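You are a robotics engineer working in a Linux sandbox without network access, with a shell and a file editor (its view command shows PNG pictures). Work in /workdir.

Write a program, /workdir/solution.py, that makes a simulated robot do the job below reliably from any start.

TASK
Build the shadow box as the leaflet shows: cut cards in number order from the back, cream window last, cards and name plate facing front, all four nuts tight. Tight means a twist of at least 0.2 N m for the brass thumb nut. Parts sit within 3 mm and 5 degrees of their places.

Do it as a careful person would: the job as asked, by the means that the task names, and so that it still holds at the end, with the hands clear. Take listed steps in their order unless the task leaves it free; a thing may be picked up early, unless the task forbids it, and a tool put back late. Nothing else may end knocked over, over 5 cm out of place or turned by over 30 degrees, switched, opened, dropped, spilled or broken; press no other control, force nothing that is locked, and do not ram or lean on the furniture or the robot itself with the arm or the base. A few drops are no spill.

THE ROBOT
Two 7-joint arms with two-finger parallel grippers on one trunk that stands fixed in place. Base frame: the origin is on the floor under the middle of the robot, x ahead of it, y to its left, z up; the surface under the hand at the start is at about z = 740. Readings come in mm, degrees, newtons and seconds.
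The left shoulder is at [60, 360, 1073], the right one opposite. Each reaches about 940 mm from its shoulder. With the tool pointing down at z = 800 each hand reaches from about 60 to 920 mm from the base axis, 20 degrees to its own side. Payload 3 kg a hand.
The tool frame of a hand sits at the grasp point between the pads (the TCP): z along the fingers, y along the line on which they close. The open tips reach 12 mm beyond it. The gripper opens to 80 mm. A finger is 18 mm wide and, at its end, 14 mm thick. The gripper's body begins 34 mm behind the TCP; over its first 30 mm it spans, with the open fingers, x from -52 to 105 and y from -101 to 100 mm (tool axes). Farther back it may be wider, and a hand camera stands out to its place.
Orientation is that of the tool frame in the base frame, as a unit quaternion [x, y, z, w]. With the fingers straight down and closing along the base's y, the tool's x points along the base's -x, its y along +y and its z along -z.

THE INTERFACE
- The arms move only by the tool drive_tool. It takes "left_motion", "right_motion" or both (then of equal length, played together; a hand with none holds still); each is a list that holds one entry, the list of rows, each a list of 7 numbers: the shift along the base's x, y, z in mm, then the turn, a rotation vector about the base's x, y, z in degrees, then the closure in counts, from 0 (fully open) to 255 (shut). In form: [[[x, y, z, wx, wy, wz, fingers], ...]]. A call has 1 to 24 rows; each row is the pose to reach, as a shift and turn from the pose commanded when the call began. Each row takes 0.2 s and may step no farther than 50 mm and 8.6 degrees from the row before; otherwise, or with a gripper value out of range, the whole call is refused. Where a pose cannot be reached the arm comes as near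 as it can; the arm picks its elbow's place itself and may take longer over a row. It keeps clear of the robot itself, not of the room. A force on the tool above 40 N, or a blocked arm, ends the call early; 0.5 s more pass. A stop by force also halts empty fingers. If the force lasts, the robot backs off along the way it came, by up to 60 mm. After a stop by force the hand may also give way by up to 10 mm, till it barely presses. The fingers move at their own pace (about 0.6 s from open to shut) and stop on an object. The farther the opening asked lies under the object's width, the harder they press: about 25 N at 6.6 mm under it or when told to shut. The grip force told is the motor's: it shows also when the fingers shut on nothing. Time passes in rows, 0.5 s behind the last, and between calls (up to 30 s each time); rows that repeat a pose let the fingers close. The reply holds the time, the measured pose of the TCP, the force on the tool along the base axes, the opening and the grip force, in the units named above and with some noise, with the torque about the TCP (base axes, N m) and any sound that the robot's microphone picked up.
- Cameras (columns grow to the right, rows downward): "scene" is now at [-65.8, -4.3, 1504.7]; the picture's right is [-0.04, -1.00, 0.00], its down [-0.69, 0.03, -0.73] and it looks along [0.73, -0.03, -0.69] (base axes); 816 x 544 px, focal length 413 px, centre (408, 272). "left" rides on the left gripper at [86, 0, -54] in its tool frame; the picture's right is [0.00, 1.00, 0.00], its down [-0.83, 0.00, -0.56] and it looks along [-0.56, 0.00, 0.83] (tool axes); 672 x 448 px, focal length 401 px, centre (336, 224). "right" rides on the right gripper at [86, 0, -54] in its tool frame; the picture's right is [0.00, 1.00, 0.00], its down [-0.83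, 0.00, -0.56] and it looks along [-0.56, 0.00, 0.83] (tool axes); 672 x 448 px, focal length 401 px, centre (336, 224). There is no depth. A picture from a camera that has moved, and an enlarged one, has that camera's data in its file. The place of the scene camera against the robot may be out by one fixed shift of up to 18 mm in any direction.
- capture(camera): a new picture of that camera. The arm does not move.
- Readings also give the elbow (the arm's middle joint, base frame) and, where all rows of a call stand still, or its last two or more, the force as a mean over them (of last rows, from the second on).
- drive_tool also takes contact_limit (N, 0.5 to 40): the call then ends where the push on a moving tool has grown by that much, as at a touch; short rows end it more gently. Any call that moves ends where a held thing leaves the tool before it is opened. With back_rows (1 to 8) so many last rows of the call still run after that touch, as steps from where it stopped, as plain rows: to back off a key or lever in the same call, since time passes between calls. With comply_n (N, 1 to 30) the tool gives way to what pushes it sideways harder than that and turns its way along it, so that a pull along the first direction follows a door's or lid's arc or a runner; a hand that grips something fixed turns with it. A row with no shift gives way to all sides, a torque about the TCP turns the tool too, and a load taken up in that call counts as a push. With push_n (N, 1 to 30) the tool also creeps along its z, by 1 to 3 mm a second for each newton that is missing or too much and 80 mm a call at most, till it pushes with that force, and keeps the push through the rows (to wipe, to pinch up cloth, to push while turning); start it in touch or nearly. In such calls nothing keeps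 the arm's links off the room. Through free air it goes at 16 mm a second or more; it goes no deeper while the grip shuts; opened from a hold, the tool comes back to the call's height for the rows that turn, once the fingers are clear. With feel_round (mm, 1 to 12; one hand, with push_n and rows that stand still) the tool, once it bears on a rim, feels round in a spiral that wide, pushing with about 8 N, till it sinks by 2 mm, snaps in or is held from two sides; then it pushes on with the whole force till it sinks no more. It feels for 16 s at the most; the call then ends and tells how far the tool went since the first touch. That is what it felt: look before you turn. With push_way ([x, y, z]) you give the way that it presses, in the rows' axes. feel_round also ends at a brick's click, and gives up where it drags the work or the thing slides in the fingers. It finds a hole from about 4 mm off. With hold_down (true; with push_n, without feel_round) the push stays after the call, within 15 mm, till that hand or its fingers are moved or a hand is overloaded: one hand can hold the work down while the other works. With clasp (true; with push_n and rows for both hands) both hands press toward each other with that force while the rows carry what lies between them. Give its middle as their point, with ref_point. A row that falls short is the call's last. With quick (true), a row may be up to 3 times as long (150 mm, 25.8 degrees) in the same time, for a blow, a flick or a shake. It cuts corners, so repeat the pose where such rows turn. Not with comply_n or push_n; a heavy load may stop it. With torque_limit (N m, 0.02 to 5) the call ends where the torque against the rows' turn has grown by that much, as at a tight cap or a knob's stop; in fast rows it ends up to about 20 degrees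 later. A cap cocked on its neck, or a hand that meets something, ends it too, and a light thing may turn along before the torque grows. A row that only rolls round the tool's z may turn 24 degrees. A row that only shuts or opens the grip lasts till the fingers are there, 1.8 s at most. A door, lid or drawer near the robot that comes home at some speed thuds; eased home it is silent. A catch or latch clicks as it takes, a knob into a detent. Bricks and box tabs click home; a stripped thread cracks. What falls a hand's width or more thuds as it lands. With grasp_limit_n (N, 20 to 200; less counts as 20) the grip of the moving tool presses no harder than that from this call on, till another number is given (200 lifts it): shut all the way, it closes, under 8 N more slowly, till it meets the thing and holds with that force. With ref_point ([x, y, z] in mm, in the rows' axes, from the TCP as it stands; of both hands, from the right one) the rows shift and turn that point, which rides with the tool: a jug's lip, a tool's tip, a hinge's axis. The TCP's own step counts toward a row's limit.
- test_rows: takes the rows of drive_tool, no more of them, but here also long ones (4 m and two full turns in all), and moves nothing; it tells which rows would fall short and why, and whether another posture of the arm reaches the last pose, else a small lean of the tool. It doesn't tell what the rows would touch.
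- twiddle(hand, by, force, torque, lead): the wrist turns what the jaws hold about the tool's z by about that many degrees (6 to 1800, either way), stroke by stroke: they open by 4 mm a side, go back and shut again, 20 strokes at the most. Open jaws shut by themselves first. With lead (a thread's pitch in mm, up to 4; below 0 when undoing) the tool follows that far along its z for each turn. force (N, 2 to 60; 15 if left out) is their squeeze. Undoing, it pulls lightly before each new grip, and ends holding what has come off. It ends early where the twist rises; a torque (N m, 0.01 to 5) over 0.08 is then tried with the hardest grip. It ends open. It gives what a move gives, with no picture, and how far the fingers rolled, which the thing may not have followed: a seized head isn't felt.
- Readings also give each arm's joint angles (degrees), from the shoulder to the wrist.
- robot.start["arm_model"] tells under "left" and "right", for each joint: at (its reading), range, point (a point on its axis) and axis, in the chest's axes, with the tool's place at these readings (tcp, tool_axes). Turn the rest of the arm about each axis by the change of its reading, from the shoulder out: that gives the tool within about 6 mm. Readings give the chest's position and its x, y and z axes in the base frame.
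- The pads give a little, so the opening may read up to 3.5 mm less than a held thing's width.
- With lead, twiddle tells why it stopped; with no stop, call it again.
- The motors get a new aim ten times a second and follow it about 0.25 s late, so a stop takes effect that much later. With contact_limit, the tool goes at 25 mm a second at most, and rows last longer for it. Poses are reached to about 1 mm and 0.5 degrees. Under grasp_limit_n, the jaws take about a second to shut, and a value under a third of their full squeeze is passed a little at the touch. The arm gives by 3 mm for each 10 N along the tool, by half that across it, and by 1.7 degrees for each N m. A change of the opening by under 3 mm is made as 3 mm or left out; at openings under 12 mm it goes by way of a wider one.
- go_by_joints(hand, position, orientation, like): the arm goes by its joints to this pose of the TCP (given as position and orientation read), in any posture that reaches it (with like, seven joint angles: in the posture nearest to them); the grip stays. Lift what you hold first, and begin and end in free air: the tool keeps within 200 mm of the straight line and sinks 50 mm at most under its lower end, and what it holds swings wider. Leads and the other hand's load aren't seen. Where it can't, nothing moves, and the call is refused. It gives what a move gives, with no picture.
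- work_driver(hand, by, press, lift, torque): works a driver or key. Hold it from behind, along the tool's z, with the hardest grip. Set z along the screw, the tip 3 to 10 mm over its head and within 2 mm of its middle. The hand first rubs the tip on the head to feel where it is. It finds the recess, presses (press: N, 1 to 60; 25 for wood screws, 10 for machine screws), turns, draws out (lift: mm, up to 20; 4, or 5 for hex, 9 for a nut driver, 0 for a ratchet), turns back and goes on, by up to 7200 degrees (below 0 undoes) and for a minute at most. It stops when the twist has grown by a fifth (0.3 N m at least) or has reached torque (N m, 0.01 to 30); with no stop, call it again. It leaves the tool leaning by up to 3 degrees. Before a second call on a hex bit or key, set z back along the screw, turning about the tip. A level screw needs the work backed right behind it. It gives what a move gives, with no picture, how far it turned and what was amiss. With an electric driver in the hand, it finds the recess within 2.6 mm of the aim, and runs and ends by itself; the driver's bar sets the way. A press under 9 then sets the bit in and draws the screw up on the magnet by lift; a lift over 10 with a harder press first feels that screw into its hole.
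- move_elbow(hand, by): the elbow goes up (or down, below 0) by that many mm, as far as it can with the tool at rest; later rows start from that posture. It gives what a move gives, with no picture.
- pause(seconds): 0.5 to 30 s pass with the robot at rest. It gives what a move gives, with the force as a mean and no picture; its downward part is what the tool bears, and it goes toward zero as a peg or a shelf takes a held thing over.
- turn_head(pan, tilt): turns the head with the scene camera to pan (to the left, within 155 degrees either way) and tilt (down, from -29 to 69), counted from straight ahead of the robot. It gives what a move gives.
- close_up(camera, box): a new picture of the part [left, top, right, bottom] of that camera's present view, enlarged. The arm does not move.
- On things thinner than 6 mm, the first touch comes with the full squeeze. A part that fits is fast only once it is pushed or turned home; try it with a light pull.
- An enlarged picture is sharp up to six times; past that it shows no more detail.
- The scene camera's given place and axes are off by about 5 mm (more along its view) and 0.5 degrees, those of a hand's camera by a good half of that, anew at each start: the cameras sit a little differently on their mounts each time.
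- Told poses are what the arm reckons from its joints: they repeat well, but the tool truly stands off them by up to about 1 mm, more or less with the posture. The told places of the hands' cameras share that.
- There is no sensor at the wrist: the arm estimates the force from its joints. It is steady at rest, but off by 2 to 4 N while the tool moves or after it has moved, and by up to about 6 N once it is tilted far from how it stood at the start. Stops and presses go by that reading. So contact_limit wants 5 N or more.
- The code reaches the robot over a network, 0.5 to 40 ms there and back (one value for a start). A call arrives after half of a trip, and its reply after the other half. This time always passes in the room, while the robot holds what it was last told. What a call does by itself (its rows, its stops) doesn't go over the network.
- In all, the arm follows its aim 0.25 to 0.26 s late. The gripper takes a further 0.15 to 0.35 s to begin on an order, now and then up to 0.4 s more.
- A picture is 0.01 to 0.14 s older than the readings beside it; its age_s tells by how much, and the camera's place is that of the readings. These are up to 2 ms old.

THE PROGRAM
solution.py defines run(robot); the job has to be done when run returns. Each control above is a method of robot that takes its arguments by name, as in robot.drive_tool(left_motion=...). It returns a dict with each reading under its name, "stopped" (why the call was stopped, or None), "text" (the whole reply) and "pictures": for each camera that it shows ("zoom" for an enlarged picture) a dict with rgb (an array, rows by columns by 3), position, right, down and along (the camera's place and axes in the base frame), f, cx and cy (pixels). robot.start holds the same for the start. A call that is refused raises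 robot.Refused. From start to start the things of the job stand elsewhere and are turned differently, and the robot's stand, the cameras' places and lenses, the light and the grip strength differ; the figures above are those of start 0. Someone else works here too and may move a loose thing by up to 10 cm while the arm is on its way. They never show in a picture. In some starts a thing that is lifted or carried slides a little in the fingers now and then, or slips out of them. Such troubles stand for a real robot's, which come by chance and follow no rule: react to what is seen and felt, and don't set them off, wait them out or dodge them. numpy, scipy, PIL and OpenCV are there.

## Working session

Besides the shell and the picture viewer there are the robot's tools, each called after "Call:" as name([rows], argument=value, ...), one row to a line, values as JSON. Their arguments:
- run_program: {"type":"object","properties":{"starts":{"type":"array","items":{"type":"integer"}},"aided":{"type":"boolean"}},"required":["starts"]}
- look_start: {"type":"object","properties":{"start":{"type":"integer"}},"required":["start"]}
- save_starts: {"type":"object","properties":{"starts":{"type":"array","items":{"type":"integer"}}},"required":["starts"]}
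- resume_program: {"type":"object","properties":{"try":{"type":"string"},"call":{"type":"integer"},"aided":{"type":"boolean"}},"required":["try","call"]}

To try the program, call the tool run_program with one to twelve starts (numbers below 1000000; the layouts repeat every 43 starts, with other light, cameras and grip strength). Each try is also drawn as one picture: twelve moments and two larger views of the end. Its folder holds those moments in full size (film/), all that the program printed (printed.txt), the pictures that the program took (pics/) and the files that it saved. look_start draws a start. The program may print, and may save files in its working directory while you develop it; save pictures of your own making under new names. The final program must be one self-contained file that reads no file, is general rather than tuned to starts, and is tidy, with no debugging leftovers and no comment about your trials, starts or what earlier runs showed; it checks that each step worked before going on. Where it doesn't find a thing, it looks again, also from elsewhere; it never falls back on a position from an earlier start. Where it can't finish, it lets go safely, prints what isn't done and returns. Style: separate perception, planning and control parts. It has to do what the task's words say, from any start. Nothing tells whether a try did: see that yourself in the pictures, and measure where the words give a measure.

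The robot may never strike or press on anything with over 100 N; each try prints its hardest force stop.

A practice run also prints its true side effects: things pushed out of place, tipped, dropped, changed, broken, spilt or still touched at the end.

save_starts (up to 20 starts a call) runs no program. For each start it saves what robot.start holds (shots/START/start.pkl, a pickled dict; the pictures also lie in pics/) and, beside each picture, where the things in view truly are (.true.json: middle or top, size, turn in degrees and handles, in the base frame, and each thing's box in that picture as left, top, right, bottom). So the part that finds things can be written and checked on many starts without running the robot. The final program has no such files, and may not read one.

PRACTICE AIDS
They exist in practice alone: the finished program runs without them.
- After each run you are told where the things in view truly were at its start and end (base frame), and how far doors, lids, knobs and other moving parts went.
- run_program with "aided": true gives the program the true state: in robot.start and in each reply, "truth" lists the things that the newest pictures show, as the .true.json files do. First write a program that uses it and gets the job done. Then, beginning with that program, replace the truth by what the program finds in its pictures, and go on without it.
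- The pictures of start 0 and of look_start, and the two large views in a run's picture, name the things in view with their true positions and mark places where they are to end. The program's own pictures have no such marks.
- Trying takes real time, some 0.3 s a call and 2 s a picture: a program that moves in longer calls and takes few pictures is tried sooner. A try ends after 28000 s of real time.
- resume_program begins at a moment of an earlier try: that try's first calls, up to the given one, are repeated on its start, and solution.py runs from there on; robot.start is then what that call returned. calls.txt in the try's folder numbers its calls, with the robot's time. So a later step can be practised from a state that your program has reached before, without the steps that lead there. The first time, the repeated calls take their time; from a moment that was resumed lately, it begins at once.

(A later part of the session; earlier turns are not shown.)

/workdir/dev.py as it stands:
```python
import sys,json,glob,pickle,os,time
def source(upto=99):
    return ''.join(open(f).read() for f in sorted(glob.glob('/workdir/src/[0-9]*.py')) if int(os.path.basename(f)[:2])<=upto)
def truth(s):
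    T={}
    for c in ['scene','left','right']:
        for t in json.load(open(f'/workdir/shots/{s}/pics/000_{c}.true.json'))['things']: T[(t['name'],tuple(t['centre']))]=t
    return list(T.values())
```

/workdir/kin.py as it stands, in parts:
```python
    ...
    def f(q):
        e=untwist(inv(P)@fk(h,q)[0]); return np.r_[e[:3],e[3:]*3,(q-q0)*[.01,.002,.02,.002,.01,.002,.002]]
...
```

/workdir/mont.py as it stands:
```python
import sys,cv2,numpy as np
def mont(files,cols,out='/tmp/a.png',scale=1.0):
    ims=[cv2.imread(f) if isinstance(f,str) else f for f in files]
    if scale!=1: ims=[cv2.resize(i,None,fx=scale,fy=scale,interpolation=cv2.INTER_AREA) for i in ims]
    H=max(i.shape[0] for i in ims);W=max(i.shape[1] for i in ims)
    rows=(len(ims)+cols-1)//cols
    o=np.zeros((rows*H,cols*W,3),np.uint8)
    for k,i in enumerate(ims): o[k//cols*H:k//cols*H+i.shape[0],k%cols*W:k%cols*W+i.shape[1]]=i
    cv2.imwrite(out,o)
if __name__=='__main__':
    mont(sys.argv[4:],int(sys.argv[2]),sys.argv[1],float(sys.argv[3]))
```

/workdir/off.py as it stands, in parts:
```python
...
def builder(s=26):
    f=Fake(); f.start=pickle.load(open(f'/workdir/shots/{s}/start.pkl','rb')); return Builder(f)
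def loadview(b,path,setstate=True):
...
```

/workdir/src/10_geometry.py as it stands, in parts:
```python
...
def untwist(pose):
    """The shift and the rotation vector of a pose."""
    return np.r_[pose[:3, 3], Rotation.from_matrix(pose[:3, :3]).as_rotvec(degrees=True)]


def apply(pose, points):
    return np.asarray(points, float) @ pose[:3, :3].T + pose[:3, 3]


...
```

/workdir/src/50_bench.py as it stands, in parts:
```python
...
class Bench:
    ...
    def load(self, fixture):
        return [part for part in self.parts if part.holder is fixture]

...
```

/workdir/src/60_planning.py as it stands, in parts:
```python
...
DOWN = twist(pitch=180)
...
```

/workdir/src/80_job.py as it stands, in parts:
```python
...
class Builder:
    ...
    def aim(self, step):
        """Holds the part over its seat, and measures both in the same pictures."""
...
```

View /workdir/runs/034_start18/film.png

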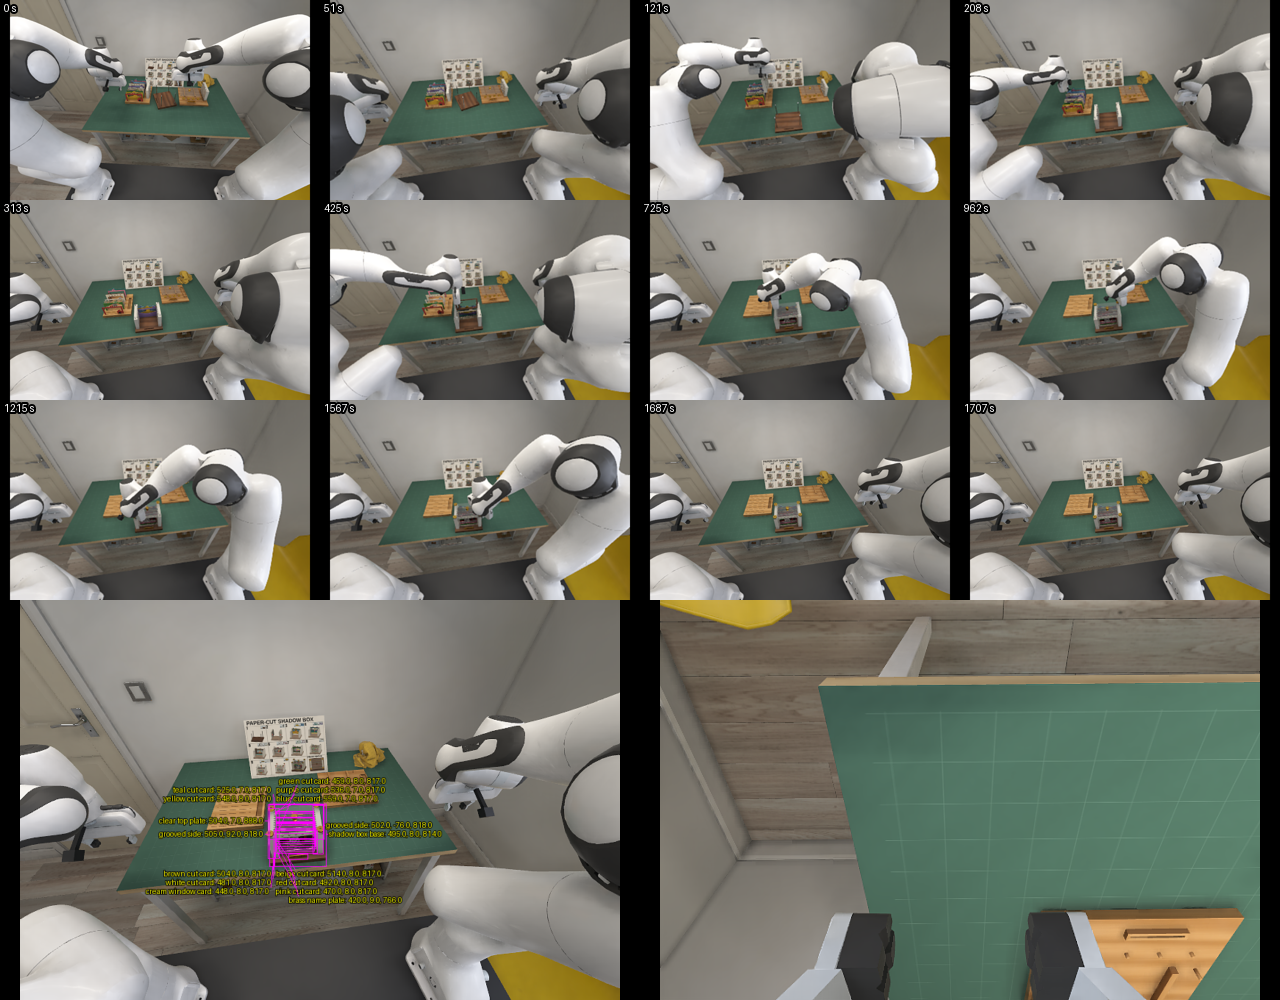

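```bash
cd /workdir && sed -n '333,362p;382,412p;458,490p' runs/034_start24/printed.txt | cut -c1-250; grep -n -A3 -E "^ *34[4-7]" runs/034_start24/calls.txt | cut -c1-400 | head -20
```

```text
[331 t=485] ===== install13 name plate
[335 t=492] measure ['0334_scene', '0335_right'] sway [-0.    0.04 -0.28] [ 0.    0.24 -0.2 ]
       name plate 0.99 [ 0.6  -0.24  0.06 -0.02 -2.28 -0.07]
       tray 0.86 [ 0.32 -0.08  0.    0.    0.    0.01]
[337 t=495] feel limit 8 left 0.6 force [ 2.1 -0.4  1.7] at [ 602.7 -288.2  783.9]
[340 t=498] grip [(68.8, 30.6)]
[345 t=505] track base () ['0344_scene', '0345_right'] 0.91 [536.9  -40.27  -0.2 ] moved [-1.03 -0.25 -0.05] 0.3s
[345 t=505] measure ['0344_scene', '0345_right'] sway [-0.01  0.19 -0.24] [0.06 0.38 0.18]
       name plate 0.93 [-1.62 -0.01 -0.35 -0.12  8.21 -0.23]
       base 0.98 [-0.19  0.08  0.    0.    0.   -0.01]
       left side 0.97 [-0.07  0.08  0.01 -0.15 -0.05  0.22]
       right side 1.0 [ 0.3  -0.47  0.11 -0.05  0.13  0.04]
[346 t=506] STOPPED drive_tool stopped in row 1 (right hand): the force on the tool passed its limit at 80 N (the readings are from after the [380.0, 500.3, 999.5] [440.8, -42.6, 786.9]
Trying again: stopped in row 1 (right hand): the force on the tool passed its limit at 80 N (the readings are from after the stop); the commanded pose is now the measured one.
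[346 t=506] SETBACK stopped in row 1 (right hand): the force on the tool passed its limit at 80 N (the readings are from after the stop); the commanded pose is now the measured one
[352 t=512] track base () ['0351_scene', '0352_right'] 0.67 [539.96 -41.6   -1.29] moved [ 3.26 -1.41 -1.09] 0.3s
[352 t=512] measure ['0351_scene', '0352_right'] sway [0.13 0.02 0.01] [-0.05 -1.09  0.41]
       name plate 0.96 [ 1.77  0.4  -0.47  1.34 -9.62 -0.35]
       base 0.97 [-3.45  1.92  0.    0.    0.    0.59]
       left side 0.75 [ 0.    0.25  0.04  0.21 -0.    0.07]
       right side 1.0 [ 0.09  0.05  0.22 -0.04 -0.05  0.11]
[354 t=515] feel limit 7 left 0.3 force [ 3.5 -1.1 -0.4] at [446.3 -38.8 783.5]
[355 t=516] feel limit 10.0 left 0.5 force [ 1.2 -1.5  3.7] at [446.3 -38.7 781.4]
[360 t=519] measure ['0359_scene', '0360_right'] sway [-0.22  0.13 -0.06] [ 0.22 -1.18  0.25]
       name plate 1.0 [ 0.41 -1.11  0.5  -0.06 -0.17  0.11]
       base 0.92 [0.55 0.06 0.   0.   0.   0.38]
       left side 1.0 [-4.63  2.22 -0.02 -0.02  0.2   1.06]
       right side 1.0 [ 1.78 -2.01  0.09 -0.06 -0.09  0.86]
[360 t=519] MARK install13
[360 t=519] ===== install14 top plate
[381 t=542] ===== install15 nut 1
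[384 t=548] measure ['0383_scene', '0384_right'] sway [-0.24 -0.23 -0.24] [ 0.08 -0.8   0.81]
       nut 1 0.93 [ 0.06 -0.08 -0.11  0.04  0.01 -0.  ]
       tray 0.95 [-0.09 -0.16  0.    0.    0.   -0.03]
[386 t=550] feel limit 8 left 0.3 force [ 1.7 -0.5  0.4] at [ 660.1 -221.6  773. ]
[389 t=553] grip [(24.8, 31.6)]
[394 t=559] track base () ['0393_scene', '0394_right'] 0.85 [537.82 -39.89  -0.15] moved [ 0.09 -0.34  0.09] 0.3s
[394 t=559] measure ['0393_scene', '0394_right'] sway [-0.13 -0.08 -0.  ] [ 0.06 -0.56  0.63]
       nut 1 1.0 [-0.11 -0.11  0.28  0.06  0.04 -0.  ]
       base 0.73 [-0.04  0.81  0.    0.    0.    0.07]
       left side 1.0 [-0.09 -0.1   0.71  0.02 -0.03 -0.1 ]
       right side 0.0 [-0.07 -0.81 -0.    0.   -0.    0.07]
[396 t=561] feel limit 7 left 0.5 force [ 1.9 -0.5  1.4] at [601.   48.2 904.7]
[397 t=562] STOPPED drive_tool stopped in row 2 (right hand): the force on the tool changed by as much as was asked; the commanded pose now l [379.9, 500.4, 999.4] [600.8, 47.9, 902.9]
[398 t=563] STOPPED drive_tool stopped in row 2 (right hand): the force on the tool changed by as much as was asked; the commanded pose now l [380.0, 500.4, 999.4] [600.7, 47.5, 902.6]
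[398 t=563] feel limit 5.0 left 5.4 force [ 0.8 -1.  -2.9] at [600.7  47.5 902.6]
Trying again: the nut 1 does not go in.
[398 t=563] SETBACK the nut 1 does not go in
[404 t=566] track base () ['0403_scene', '0404_right'] 0.82 [537.94 -39.43  -0.09] moved [ 0.15 -0.34 -0.01] 0.3s
[404 t=566] measure ['0403_scene', '0404_right'] sway [-0.19 -0.06 -0.03] [ 0.09 -0.52  0.71]
       nut 1 1.0 [-0.02  0.04 -0.03 -0.65  0.04 -0.  ]
       base 0.61 [ 0.78 -0.45  0.    0.    0.    0.74]
       left side 1.0 [-0.03  0.51 -0.13  0.03 -0.04  0.  ]
       right side 0.0 [-1.91  0.45  0.    0.   -0.    0.74]
[406 t=568] feel limit 7 left 0.3 force [ 1.9 -0.6 -0.2] at [599.6  47.3 904.5]
[407 t=570] STOPPED drive_tool stopped in row 2 (right hand): the force on the tool changed by as much as was asked; the commanded pose now l [379.9, 500.4, 999.4] [599.6, 47.7, 899.8]
[408 t=570] STOPPED drive_tool stopped in row 1 (right hand): the force on the tool changed by as much as was asked; the commanded pose now l [379.9, 500.3, 999.4] [599.6, 47.7, 899.8]
[408 t=570] feel limit 5.0 left 2.6 force [ 1.3 -0.6  0.9] at [599.6  47.7 899.8]
[410 t=572] grip [(24.8, 31.7)]
[411 t=636] twiddle ['stops so far: 1, the hardest at 80 N', 'fingers rolled: 1080.0', 'strokes: 7']
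[411 t=636] twiddle (np.float64(2758.361107142032), 38) (1080.0, None) force [-0.9 -2.6 -1. ] at [599.   48.1 899.1] roll 94.0
[469 t=960] ===== install17 nut 3
[472 t=963] measure ['0471_scene', '0472_right'] sway [-0.13 -0.25 -0.58] [-0.16 -0.68  0.84]
       nut 3 0.6 [ 0.61 -0.49 -0.11  0.02  0.    0.  ]
       tray 0.85 [ 0.54 -0.41  0.    0.    0.    0.05]
[474 t=966] feel limit 8 left 0.1 force [ 1.5 -1.4  1.2] at [ 660.7 -313.3  772.8]
[477 t=968] grip [(25.2, 31.1)]
[482 t=974] track base () ['0481_scene', '0482_right'] 0.78 [536.17 -39.59  -0.82] moved [-0.34 -0.81 -0.03] 0.3s
[482 t=974] measure ['0481_scene', '0482_right'] sway [-0.19 -0.19  0.14] [ 0.15 -0.61  0.61]
       nut 3 0.98 [-0.16  0.06  0.35  0.04 -0.33 -0.  ]
       base 0.87 [-0.36  0.37  0.    0.    0.    0.07]
       left side 0.98 [-0.36 -0.44  0.25  0.04  0.07 -0.53]
       right side 0.0 [ 0.25 -0.38 -0.    0.   -0.    0.07]
[484 t=977] feel limit 7 left 0.1 force [ 0.9 -1.9  0.6] at [475.4  48.7 904.3]
[485 t=978] STOPPED drive_tool stopped in row 2 (right hand): the force on the tool changed by as much as was asked; the commanded pose now l [379.9, 500.3, 999.4] [475.0, 48.5, 899.3]
[486 t=979] STOPPED drive_tool stopped in row 1 (right hand): the force on the tool changed by as much as was asked; the commanded pose now l [379.9, 500.3, 999.4] [475.0, 48.5, 899.3]
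[486 t=979] feel limit 5.0 left 2.1 force [1.4 1.2 1.4] at [475.   48.5 899.3]
[488 t=980] grip [(25.2, 31.1)]
[489 t=1047] twiddle ['stops so far: 1, the hardest at 80 N', 'fingers rolled: 1080.0', 'strokes: 7']
[489 t=1047] twiddle (np.float64(2613.807273454081), 38) (1080.0, None) force [ 2.7 -1.1 -2. ] at [473.2  48.8 899. ] roll 96.6
[491 t=1114] twiddle ['stops so far: 1, the hardest at 80 N', 'fingers rolled: 900.0', 'strokes: 6']
[491 t=1114] twiddle (np.float64(1533.807273454081), 38) (900.0, None) force [ 0.5 -1.7  0.1] at [470.6  48.  899.2] roll 97.5
[493 t=1148] STOPPED twiddle the twist at the wrist rose to the torque asked for [379.9, 500.3, 999.4] [469.8, 48.1, 898.5]
[493 t=1148] twiddle ['stops so far: 1, the hardest at 80 N', 'fingers rolled: 184.0', 'strokes: 4', 'stopped: the twist at the wrist rose to the torque asked for']
[493 t=1148] twiddle (np.float64(633.807273454081), 38) (184.0, 'the twist at the wrist rose to the torque asked for') force [ 3.4 -0.4 -0.2] at [469.8  48.1 898.5] roll -55.6
[498 t=1156] cinch at [469.6  48.4 898.8] roll 81.6
[502 t=1163] cinch at [469.8  47.9 898.6] roll 91.3
[508 t=1168] measure ['0507_scene', '0508_right'] sway [-0.08 -0.11  0.38] [ 0.37 -0.5  -0.28]
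       nut 3 0.58 [-0.32  0.13 -4.52 -0.03 -0.07 -0.  ]
       base 0.52 [1.96 1.48 0.   0.   0.   1.47]
       left side 0.62 [ 0.09  1.16  0.08 -0.11 -0.02  0.75]
       right side 0.0 [-4.22 -1.52  0.04  0.01 -0.    1.47]
[508 t=1168] MARK install17
[508 t=1168] ===== install18 nut 4
344:344 504.6 s close_up
345:345 504.7 s capture
346:346 506.0 s drive_tool
347:347 506.0 s capture
348-348 506.8 s drive_tool
349-349 509.3 s drive_tool
350-350 512.3 s drive_tool
```

```bash
cd /workdir && sed -n '52,67p;100,131p;175,212p;540,548p' runs/034_start18/printed.txt | cut -c1-250; ls runs/034_start18 runs/034_start18/film | head -60
```

```text
       nut 3 0.81 [-0.02 -0.2   0.05 -0.01 -0.    0.02]
       nut 4 0.73 [ 0.06 -0.18  0.01 -0.    0.    0.02]
[28 t=51] search_nut nut 1 0.83 [-104.1    65.9    18.22    0.04    0.22    0.  ]
[28 t=51] search_nut nut 2 0.82 [-104.07   19.91   18.3    -0.01    0.12    0.  ]
[28 t=51] search_nut nut 3 0.81 [-104.05  -26.11   18.36    0.      0.09    0.  ]
[28 t=51] search_nut nut 4 0.74 [-103.81  -72.16   18.29   -0.      0.05    0.  ]
[28 t=51] MARK survey
[28 t=51] ===== bring_base
[29 t=51] track base (9, 3) ['0029_scene'] 0.92 [749.58   4.55 -71.97] moved [-0.37 -0.1   0.  ] 0.1s
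[32 t=74] track base () ['0031_left', '0032_right'] 0.93 [749.6    4.64 -71.98] moved [-0.07  0.05 -0.01] 0.2s
[35 t=78] grip [(5.8, 26.2), (5.8, 26.1)]
[41 t=88] track base (9, 3) ['0041_scene'] 0.89 [503.85   7.92 -64.42] moved [ 2.73 -1.55 -0.9 ] 0.1s
[44 t=91] track base () ['0043_left', '0044_right'] 0.97 [503.66   8.21 -64.34] moved [-0.34 -0.05  0.09] 0.2s
[47 t=95] grip [(5.8, 26.4), (5.8, 26.1)]
[52 t=103] track base (9, 3) ['0052_scene'] 0.92 [503.86  11.04  -0.16] moved [ 0.45  0.51 -0.19] 0.1s
[52 t=103] MARK bring_base
[95 t=176] feel limit 10 left 0.6 force [ 0.7 -1.2  1.9] at [505.9 -73.8 867.8]
[100 t=180] measure ['0099_scene', '0100_right'] sway [-0.3   0.03 -0.04] [ 0.35 -0.86 -0.25]
       right side 0.99 [-2.05  0.69  0.62  0.09 -0.03  0.33]
       base 0.78 [1.   0.58 0.   0.   0.   0.73]
       left side 0.98 [-0.11 -0.64  0.03  0.02  0.01  0.71]
[100 t=180] MARK install1
[100 t=180] ===== install2 blue card 1
[103 t=188] track rack () ['0103_left'] 0.87 [816.87 286.14  -0.13] moved [ 0.04 -0.15 -0.04] 0.2s
[105 t=192] feel limit 10 left 0.2 force [-1.9  0.3  3.1] at [798.3 168.5 768.9]
[110 t=203] track rack (9, 3) ['0110_scene'] 0.7 [723.78 285.48  -1.95] moved [ 2.23 -0.17 -2.61] 0.2s
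[113 t=208] measure ['0112_scene', '0113_left'] sway [0.   0.3  0.15] [ 0.51 -0.98  1.45]
       blue card 1 0.84 [-0.18 -0.28 -0.22 -0.02  3.47 -0.03]
       rack 0.89 [ 2.28  0.08  0.    0.    0.   -0.07]
       brown card 6 0.81 [ 0.54 -0.05  0.65 -0.04 -0.44  0.03]
       pink card 9 0.89 [-0.12  0.29 -0.28  0.01  0.03 -0.03]
[115 t=212] feel limit 8 left 0.4 force [-2.2 -0.3  2.6] at [804.3 334.8 864.3]
[118 t=214] grip [(1.5, 25.8)]
[123 t=221] track base () ['0122_scene', '0123_left'] 0.88 [504.62  10.5    0.48] moved [ 0.2  -0.85 -0.05] 0.3s
[123 t=221] measure ['0122_scene', '0123_left'] sway [-0.09  0.07  0.5 ] [-0.18 -0.64  0.53]
       blue card 1 0.91 [-0.57  0.48 -0.47  0.3   0.19  0.09]
       base 0.66 [-0.35  0.17  0.    0.    0.    0.1 ]
       left side 0.96 [ 0.1   0.39 -0.27  0.03 -0.02  0.  ]
       right side 0.98 [-0.21 -0.36 -0.5  -0.05  0.03 -0.01]
[125 t=225] feel limit 7 left 0.1 force [-1.2  1.8  2.4] at [559.3  62.4 971.8]
[126 t=230] feel limit 10.0 left -0.4 force [-1.7  2.4  1.9] at [559.1  61.9 874.3]
[131 t=233] measure ['0130_scene', '0131_left'] sway [-0.14  0.69  0.39] [-0.08 -0.42  0.4 ]
       blue card 1 1.0 [ 0.34 -0.04 -0.03  0.13 -0.38 -0.05]
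       base 0.95 [-0.32 -1.02  0.    0.    0.   -0.12]
       left side 0.96 [-0.45  0.23 -0.05  0.05  0.06  0.01]
       right side 0.99 [ 0.29 -0.18  0.13  0.   -0.   -0.01]
[131 t=233] MARK install2
[131 t=233] ===== install3 yellow card 2
[173 t=290] ===== install5 teal card 4
[176 t=299] track rack () ['0176_right'] 0.72 [727.09 284.24  -2.19] moved [ 0.22 -0.68 -0.14] 0.1s
[178 t=303] feel limit 10 left 0.3 force [ 2.3 -1.  -0.9] at [703.8 167.7 769. ]
[183 t=313] track rack (9, 3) ['0183_scene'] 0.77 [724.91 285.04  -1.64] moved [ 8.04  0.68 -2.61] 0.2s
Trying again: the teal card 4 is out of reach.
[183 t=313] SETBACK the teal card 4 is out of reach
[188 t=320] track rack () ['0188_right'] 0.65 [721.76 282.33  -1.84] moved [-3.07 -2.8  -0.2 ] 0.2s
Trying again: the rack has moved.
[188 t=320] SETBACK the rack has moved
[193 t=323] track rack () ['0193_right'] 0.66 [721.69 282.35  -1.88] moved [-0.07  0.02 -0.05] 0.2s
[195 t=327] feel limit 10 left -0.3 force [ 0.4 -0.2  0.1] at [699.3 165.2 768.4]
[200 t=337] track rack (9, 3) ['0200_scene'] 0.78 [724.02 282.24  -1.44] moved [ 9.47 -0.38 -2.7 ] 0.2s
Trying again: the teal card 4 is out of reach.
[200 t=337] SETBACK the teal card 4 is out of reach
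[205 t=343] track rack () ['0205_right'] 0.67 [719.33 280.62  -1.73] moved [-4.65 -1.74 -0.3 ] 0.2s
Trying again: the rack has moved.
[205 t=343] SETBACK the rack has moved
[212 t=354] measure ['0211_scene', '0212_left'] sway [ 0.1  -0.11  0.32] [0.26 0.6  0.25]
       teal card 4 0.97 [-0.36  0.64 -0.12  0.02 -1.57  0.02]
       rack 0.95 [-0.41  0.09  0.    0.    0.    0.2 ]
       pink card 9 0.93 [ 2.38  0.54  0.19 -0.02 -1.67  0.08]
[214 t=357] feel limit 8 left -0.1 force [-3.1  0.4  0.3] at [837.2 304.  864.3]
[217 t=360] grip [(1.2, 25.7)]
[222 t=367] track base () ['0221_scene', '0222_left'] 0.95 [504.4    9.25   0.43] moved [ 0.07  0.19 -0.05] 0.3s
[222 t=367] measure ['0221_scene', '0222_left'] sway [ 0.05 -0.07  0.34] [ 0.01 -0.02  0.45]
       teal card 4 0.91 [ 0.04  0.68  0.05  0.05  0.08 -0.16]
       base 0.96 [-0.06 -0.15  0.    0.    0.    0.04]
       left side 0.96 [ 0.04  0.01 -0.09  0.12 -0.01  0.04]
       right side 0.96 [ 0.13  0.5   0.1   0.16 -0.03  0.03]
[224 t=371] feel limit 7 left 0.1 force [-0.6  1.3  0.9] at [525.9  34.3 971.5]
[225 t=376] feel limit 10.0 left 0.1 force [-0.9 -1.4  1.2] at [525.7  34.3 874.5]
[230 t=379] measure ['0229_scene', '0230_left'] sway [ 0.2  -0.06  0.09] [0.06 0.02 0.43]
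       teal card 4 0.64 [-0.13 -0.04 -0.48 -0.06  0.11  0.06]
       base 0.94 [ 0.16 -0.13  0.    0.    0.   -0.02]
       left side 0.97 [ 0.15 -0.14 -0.06 -0.08 -0.04  0.05]
       right side 0.98 [-0.22 -0.25 -0.12 -0.17  0.03  0.  ]
[230 t=379] MARK install5
[230 t=379] ===== install6 beige card 5
[648 t=1619] ===== return_rack
[649 t=1619] track rack (9, 3) ['0649_scene'] 0.98 [719.09 281.    -1.47] moved [-0.33  0.01  0.03] 0.1s
[652 t=1626] track rack () ['0652_left'] 0.96 [718.2  281.12  -1.49] moved [-0.89  0.09 -0.02] 0.1s
[654 t=1630] feel limit 10 left -0.3 force [-0.1  0.3  2.5] at [569.4 262.8 758.7]
[655 t=1631] STOPPED drive_tool stopped in row 3 (left hand): the force on the tool passed its limit at 40 N (the readings are from after the  [575.4, 263.2, 759.6] [379.8, -500.3, 1000.4]
[659 t=1638] track rack (9, 3) ['0659_scene'] 0.98 [719.18 280.69  -1.48] moved [ 1.25 -1.1  -0.11] 0.1s
Trying again: the rack is not back in its place.
[659 t=1638] SETBACK the rack is not back in its place
[663 t=1639] track rack (9, 3) ['0663_scene'] 0.98 [719.1  280.96  -1.47] moved [-0.09  0.27  0.01] 0.1s
runs/034_start18:
calls.txt
film
film.png
mark_bring_base.pkl
mark_install0.pkl
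mark_install1.pkl
mark_install10.pkl
mark_install11.pkl
mark_install12.pkl
mark_install13.pkl
mark_install14.pkl
mark_install15.pkl
mark_install16.pkl
mark_install17.pkl
mark_install18.pkl
mark_install2.pkl
mark_install3.pkl
mark_install4.pkl
mark_install5.pkl
mark_install6.pkl
mark_install7.pkl
mark_install8.pkl
mark_install9.pkl
mark_survey.pkl
o
pics
printed.txt
solution.py
v

runs/034_start18/film:
00_0s.png
01_51s.png
02_121s.png
03_208s.png
04_313s.png
05_425s.png
06_725s.png
07_962s.png
08_1215s.png
09_1567s.png
10_1687s.png
11_1707s.png
```

```bash
cd /workdir/runs/034_start24 && python3 ../../mont.py /tmp/a.png 2 1 o/0344_scene_m.jpg o/0345_right_m.jpg o/0393_scene_m.jpg o/0394_right_m.jpg o/0507_scene_m.jpg o/0508_right_m.jpg; cat ../../t_m.py ../../off.py
```

```text
"""replay of measure calls: python t_m.py run tagA tagB thing things..."""
from off import *
from mont import mont
def replay(run,tags,names,prep=None,show=False):
    b=builder(int(run.split('start')[1])); B=b.bench
    import glob
    vs=[loadview(b,glob.glob(f'runs/{run}/v/{t:04d}_*.pkl')[0]) for t in tags]
    N={t.name:t for t in B.things}
    if prep: prep(b,N)
    B.predict(); things=[N[n] for n in names]; before=[t.pose for t in things]
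    r=B.measure(things,vs)
    print(run,tags,'sway',*[untwist(v.sway.pose)[:3] for v in vs])
    for t,p,x in zip(things,before,r): print('    ',t.name,round(x,2),untwist(inv(p)@t.pose),untwist(t.relative))
    return [draw(v,things,B.things,1.1) for v in vs] if show else []
if __name__=='__main__':
    ims=[]
    for run,tt in (('030_start4',[(405,406),(415,416),(423,424),(447,448),(496,497)]),('030_start18',[(374,375),(382,383),(454,455)])):
        for t in tt: replay(run,t,['top plate','base','left side','right side'] if t[0]!=405 else ['top plate','tray'])
    def prep(b,N): b.bench.place(b.bench.rack,twist(666.7,187.1,740)); [c.put(c.holder,c.seat,LEANING) or setattr(c,'relative',r) for c,r in [(c,c.relative) for c in b.bench.cards] if c.holder is b.bench.rack]
    for t in ((224,225),(235,236),(257,258)): ims+=replay('030_start4',t,['brown card 6','rack','cream window'],prep,True)
    mont(ims[:2]+ims[4:],2)
"""offline helpers: load a saved view with its state"""
import pickle,cv2,numpy as np
from dev import source
exec(source()); exec(open('/workdir/harness.py').read())
class Fake:
    Refused=Exception
    start=pickle.load(open('/workdir/shots/26/start.pkl','rb'))
def builder(s=26):
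    f=Fake(); f.start=pickle.load(open(f'/workdir/shots/{s}/start.pkl','rb')); return Builder(f)
def loadview(b,path,setstate=True):
    d=pickle.load(open(path,'rb'))
    if setstate: restore(b,d['state'])
    pic=dict(d['picture']); pic['rgb']=cv2.imdecode(pic['rgb'],1)
    v=View(pic,b.cameras.mounts[d['camera']],(0.4,0.4,0.4,0.04,0.04,0.04),d['blocks']); v.tag=path.split('/')[-1][:-4]
    if d['camera']!='scene':
        h=getattr(b.arms,d['camera']); v.hand=h
        v.told[:3,3]+=d['state']['hands'][h.name][2][:3,3]-(v.told@inv(b.cameras.on_hand.setdefault(h,inv(d['state']['hands'][h.name][2])@v.told)))[:3,3]
    return v
```

View /tmp/a.png

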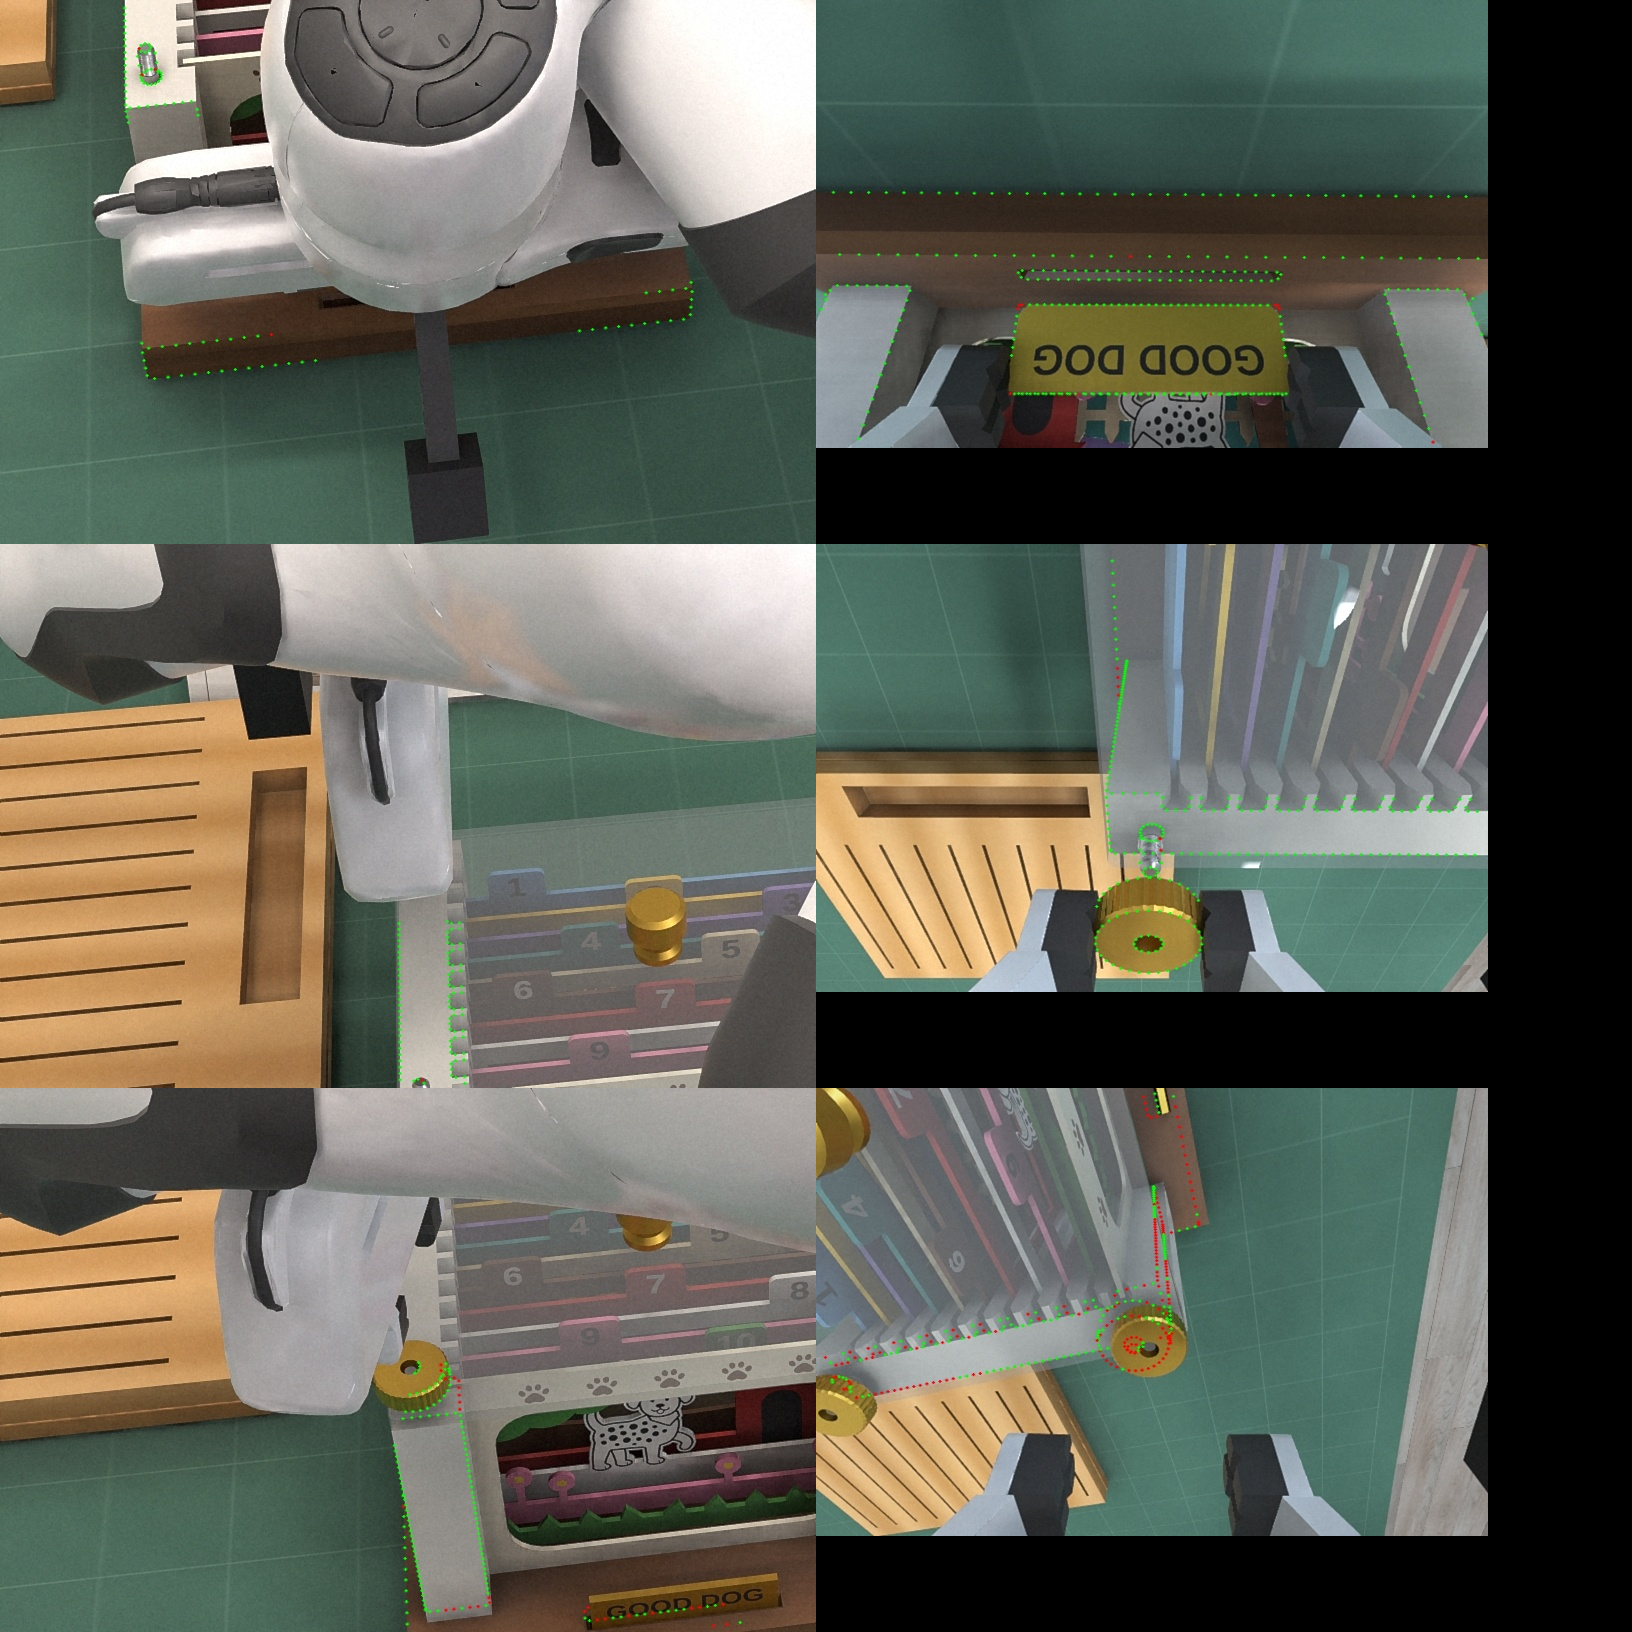

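```bash
cd /workdir/runs/034_start24 && ls pics | grep -E "^(34|35)" ; ls v | grep -E "^03[45]"; cd /workdir; cat > t1.py <<'EOF'
from off import *
from mont import mont
b=builder(24); ims=[]
for t in ('0345_right','0347_scene','0352_right'):
    v=loadview(b,f'runs/034_start24/v/{t}.pkl'); print(t,untwist(b.arms.right.pose),untwist(inv(DOWN)@b.arms.right.pose)[3:], untwist(inv(DOWN)@b.arms.right.aim)[3:],b.arms.right.aim[:3,3])
    im=v.image.astype(np.uint8)[:,:,::-1]
    im=im[230:448,120:560] if 'right' in t else im[200:480,300:600]
    ims.append(cv2.resize(im,None,fx=2,fy=2,interpolation=cv2.INTER_CUBIC))
mont(ims,2)
EOF
python3 t1.py; cat mont.py
```

```text
346_zoom.json
346_zoom.png
347_left.json
347_left.png
349_zoom.json
349_zoom.png
350_left.json
350_left.png
359_zoom.json
359_zoom.png
0344_scene.pkl
0345_right.pkl
0347_scene.pkl
0351_scene.pkl
0352_right.pkl
0359_scene.pkl
0345_right [446.5  -40.   796.5   -0.16 155.87  -0.16] [  0.12 -24.13  -0.12] [  0.07 -24.06   0.01] [446.46 -39.89 796.75]
0347_scene [440.8  -42.6  786.9   -0.8  156.45  -1.6 ] [  1.15 -23.54  -0.58] [  1.15 -23.54  -0.58] [440.8 -42.6 786.9]
0352_right [443.4  -40.1  796.1   -0.31 147.84   0.15] [ -0.12 -32.16  -0.23] [ -0.11 -32.19  -0.12] [443.33 -40.01 796.17]
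import sys,cv2,numpy as np
def mont(files,cols,out='/tmp/a.png',scale=1.0):
    ims=[cv2.imread(f) if isinstance(f,str) else f for f in files]
    if scale!=1: ims=[cv2.resize(i,None,fx=scale,fy=scale,interpolation=cv2.INTER_AREA) for i in ims]
    H=max(i.shape[0] for i in ims);W=max(i.shape[1] for i in ims)
    rows=(len(ims)+cols-1)//cols
    o=np.zeros((rows*H,cols*W,3),np.uint8)
    for k,i in enumerate(ims): o[k//cols*H:k//cols*H+i.shape[0],k%cols*W:k%cols*W+i.shape[1]]=i
    cv2.imwrite(out,o)
if __name__=='__main__':
    mont(sys.argv[4:],int(sys.argv[2]),sys.argv[1],float(sys.argv[3]))
```

View /tmp/a.png

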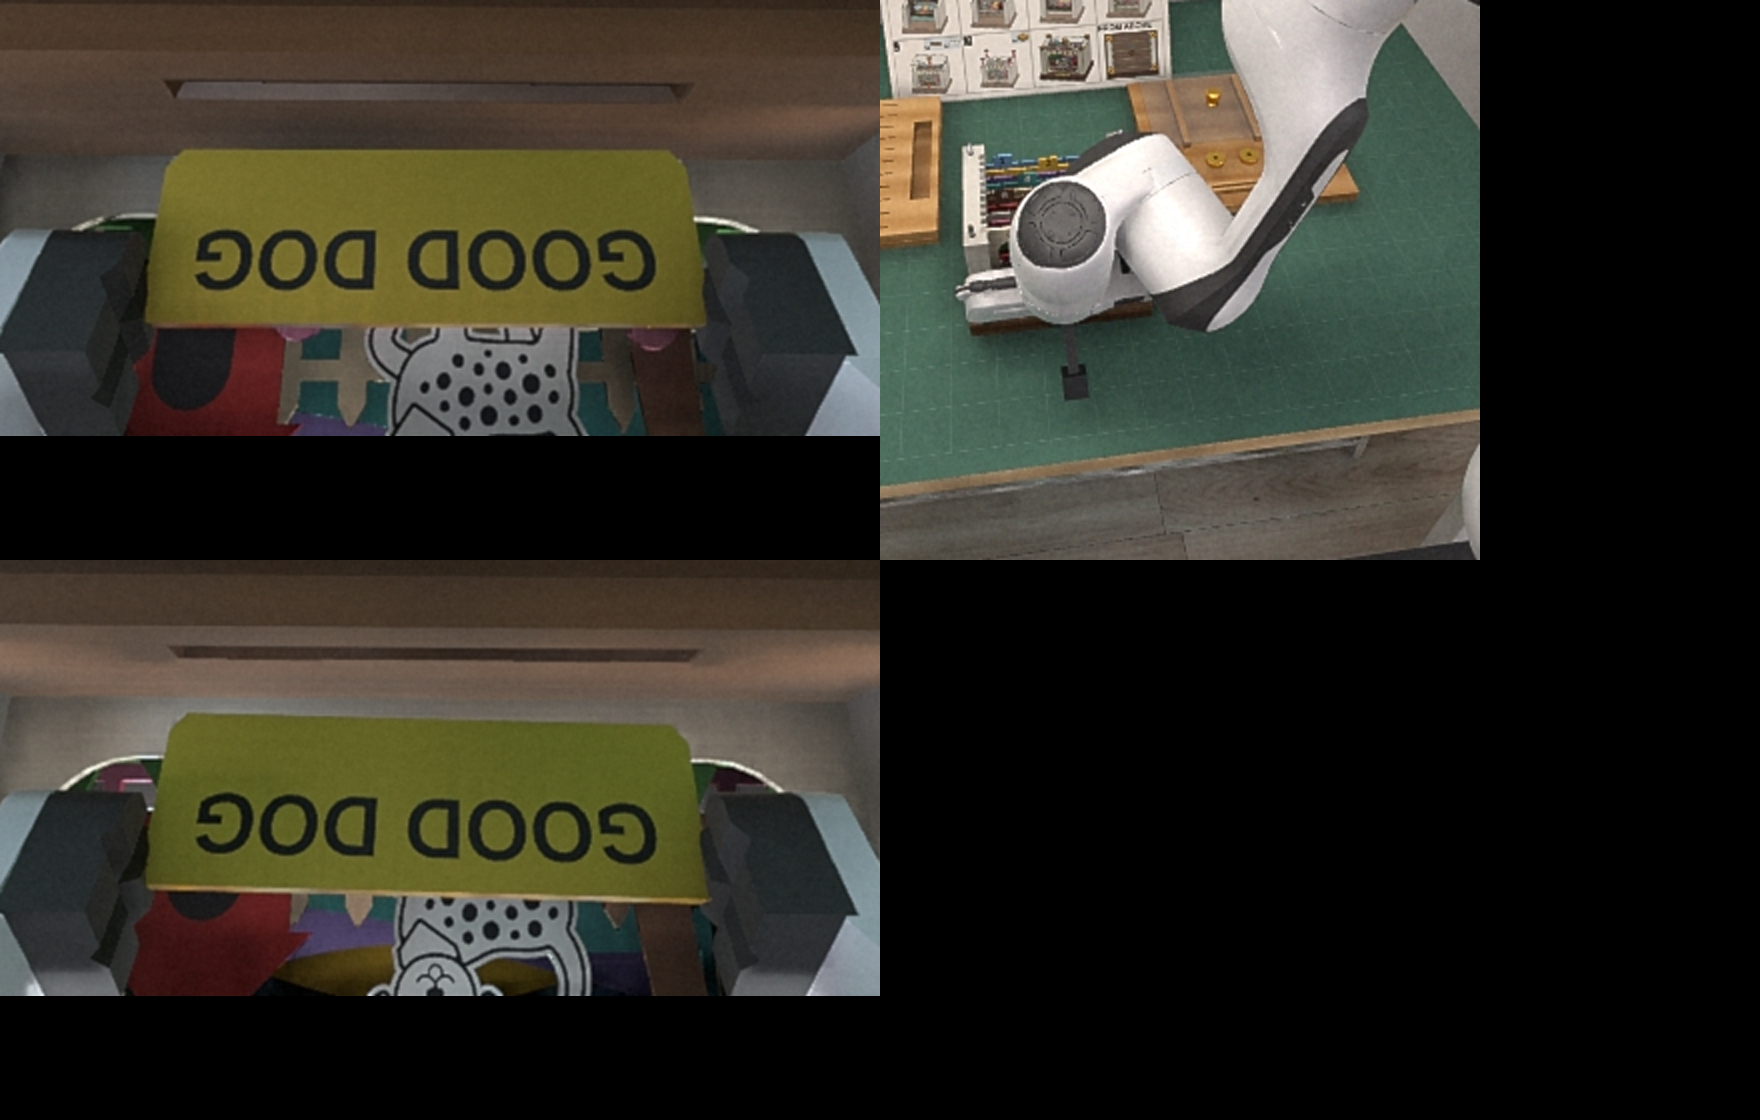

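```bash
cd /workdir; cat > t1.py <<'EOF'
from off import *
for run,tt in (('034_start24',('0335_right','0345_right','0347_scene','0352_right','0360_right')),('034_start18',()),('030_start4',())):
  import glob
  for t in tt:
    d=pickle.load(open(f'runs/{run}/v/{t}.pkl','rb')); f,bd=d['blocks'][-1]; print(t,'elbow',f[:3,3],'wrist',apply(f,(bd[1][0],0,0)),d['state']['hands']['right'][2][:3,3])
EOF
python3 t1.py; cat kin.py; grep -h -A1 "name plate" runs/03*/printed.txt | grep "name plate [01]"; ls runs/034_start24/pics | head; cat runs/034_start24/pics/$(ls runs/034_start24/pics | grep right.json | head -1)
```

```text
0335_right elbow [ 263.  -337.9 1328.1] wrist [ 519.05 -286.47 1018.01] [ 602.1 -287.2  828.4]
0345_right elbow [ 263.  -299.9 1322. ] wrist [361.89 -39.68 985.42] [446.5 -40.  796.5]
0347_scene elbow [ 277. -313. 1313.] wrist [358.11 -38.97 976.63] [440.8 -42.6 786.9]
0352_right elbow [  88.9 -107.9 1279. ] wrist [333.22 -40.73 971.34] [443.4 -40.1 796.1]
0360_right elbow [ 143.  -189.9 1338.9] wrist [ 365.72  -35.55 1016.99] [445.7 -39.2 826.1]
from dev import *
exec(source(30))
from scipy.optimize import least_squares
st=pickle.load(open('/workdir/shots/0/start.pkl','rb'))
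def fk(h,q):
    m=st['arm_model'][h]; T=np.eye(4); pts=[]
    for a,p,q0,qi in zip(m['axis'],m['point'],m['at'],q):
        pts.append(apply(T,p)+st['chest position'])
        T=T@twist(*p)@twist(0,0,0,*(np.array(a)*(qi-q0)))@twist(*-np.array(p))
    E=np.eye(4);E[:3,:3]=np.array(m['tool_axes']).T;E[:3,3]=m['tcp']
    return twist(*st['chest position'])@T@E,pts
def ik(h,P,q0=None):
    m=st['arm_model'][h]; r=np.array(m['range']); q0=np.array(m['at']) if q0 is None else q0
    def f(q):
        e=untwist(inv(P)@fk(h,q)[0]); return np.r_[e[:3],e[3:]*3,(q-q0)*[.01,.002,.02,.002,.01,.002,.002]]
    s=least_squares(f,q0,bounds=(r[:,0],r[:,1])); return s.x,norm(s.fun[:6])
DOWN=twist(pitch=180)
if __name__=='__main__':
  for h in ('right','left'):
    for x in (355,396,436):
        for y in (-185,-135,-85,15):
            q,e=ik(h,twist(x-7,y,775,pitch=-30)@DOWN); print(h,x,y,q.round(),round(e,1),fk(h,q)[1][3].round())
  for x,y in ((560,-438),(560,-238),(660,-438)):
    q,e=ik('right',twist(x-7,y,778,pitch=-30)@DOWN); print(x,y,q.round(),round(e,1))
       name plate 0.93 [ 0.04  0.1   0.03 -0.01  0.86  0.03]
       name plate 0.93 [ 0.04 -0.3  -0.01 -0.01 -0.17  0.  ]
       name plate 0.98 [-0.07  1.05 -0.02  0.01 -0.09 -0.02]
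       name plate 0.97 [-2.26 -0.41 -0.55 -0.25  7.87  0.34]
       name plate 0.99 [-0.25  0.07  0.33 -0.13  0.13  0.08]
       name plate 0.96 [-0.03  0.01 -0.18 -0.    1.74  0.01]
       name plate 0.96 [ 0.12 -0.18  0.05 -0.   -0.09  0.04]
       name plate 0.99 [ 0.14 -0.25  0.15 -0.   -0.84 -0.02]
       name plate 0.92 [-0.02  0.1  -0.83  0.33  9.46  0.26]
       name plate 0.99 [ 0.24  0.01  0.28  0.    0.29 -0.  ]
       name plate 0.85 [ 0.21  0.3   0.05 -0.01 -0.01  0.04]
       name plate 0.87 [ 0.05 -0.21 -0.02 -0.   -0.14  0.  ]
       name plate 0.97 [-0.43  0.81  0.02  0.01  0.88 -0.02]
       name plate 0.98 [-0.49 -0.32 -0.24 -0.45  1.98 -0.52]
       name plate 1.0 [ 0.05 -0.6   0.32 -0.1   0.1   0.15]
       name plate 0.91 [-0.49  0.22 -0.15 -0.    2.39  0.06]
       name plate 0.92 [-0.07  0.11  0.1   0.   -0.07 -0.01]
       name plate 0.99 [ 0.6  -0.24  0.06 -0.02 -2.28 -0.07]
       name plate 0.93 [-1.62 -0.01 -0.35 -0.12  8.21 -0.23]
       name plate 0.96 [ 1.77  0.4  -0.47  1.34 -9.62 -0.35]
       name plate 1.0 [ 0.41 -1.11  0.5  -0.06 -0.17  0.11]
       name plate 1.0 [-0.54  0.42  0.   -0.07 -0.02  0.25]
000_left.json
000_left.png
000_right.json
000_right.png
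000_scene.json
000_scene.png
008_scene.json
008_scene.png
009_zoom.json
009_zoom.png
{"position": [518.1, -198.7, 1108.7], "right": [0.0015, 1.0, 0.001], "down": [0.8273, -0.0018, 0.5617], "along": [0.5617, 0.0, -0.8273], "f": 401.4, "cx": 336.0, "cy": 224.0, "age_s": 0.029}
```

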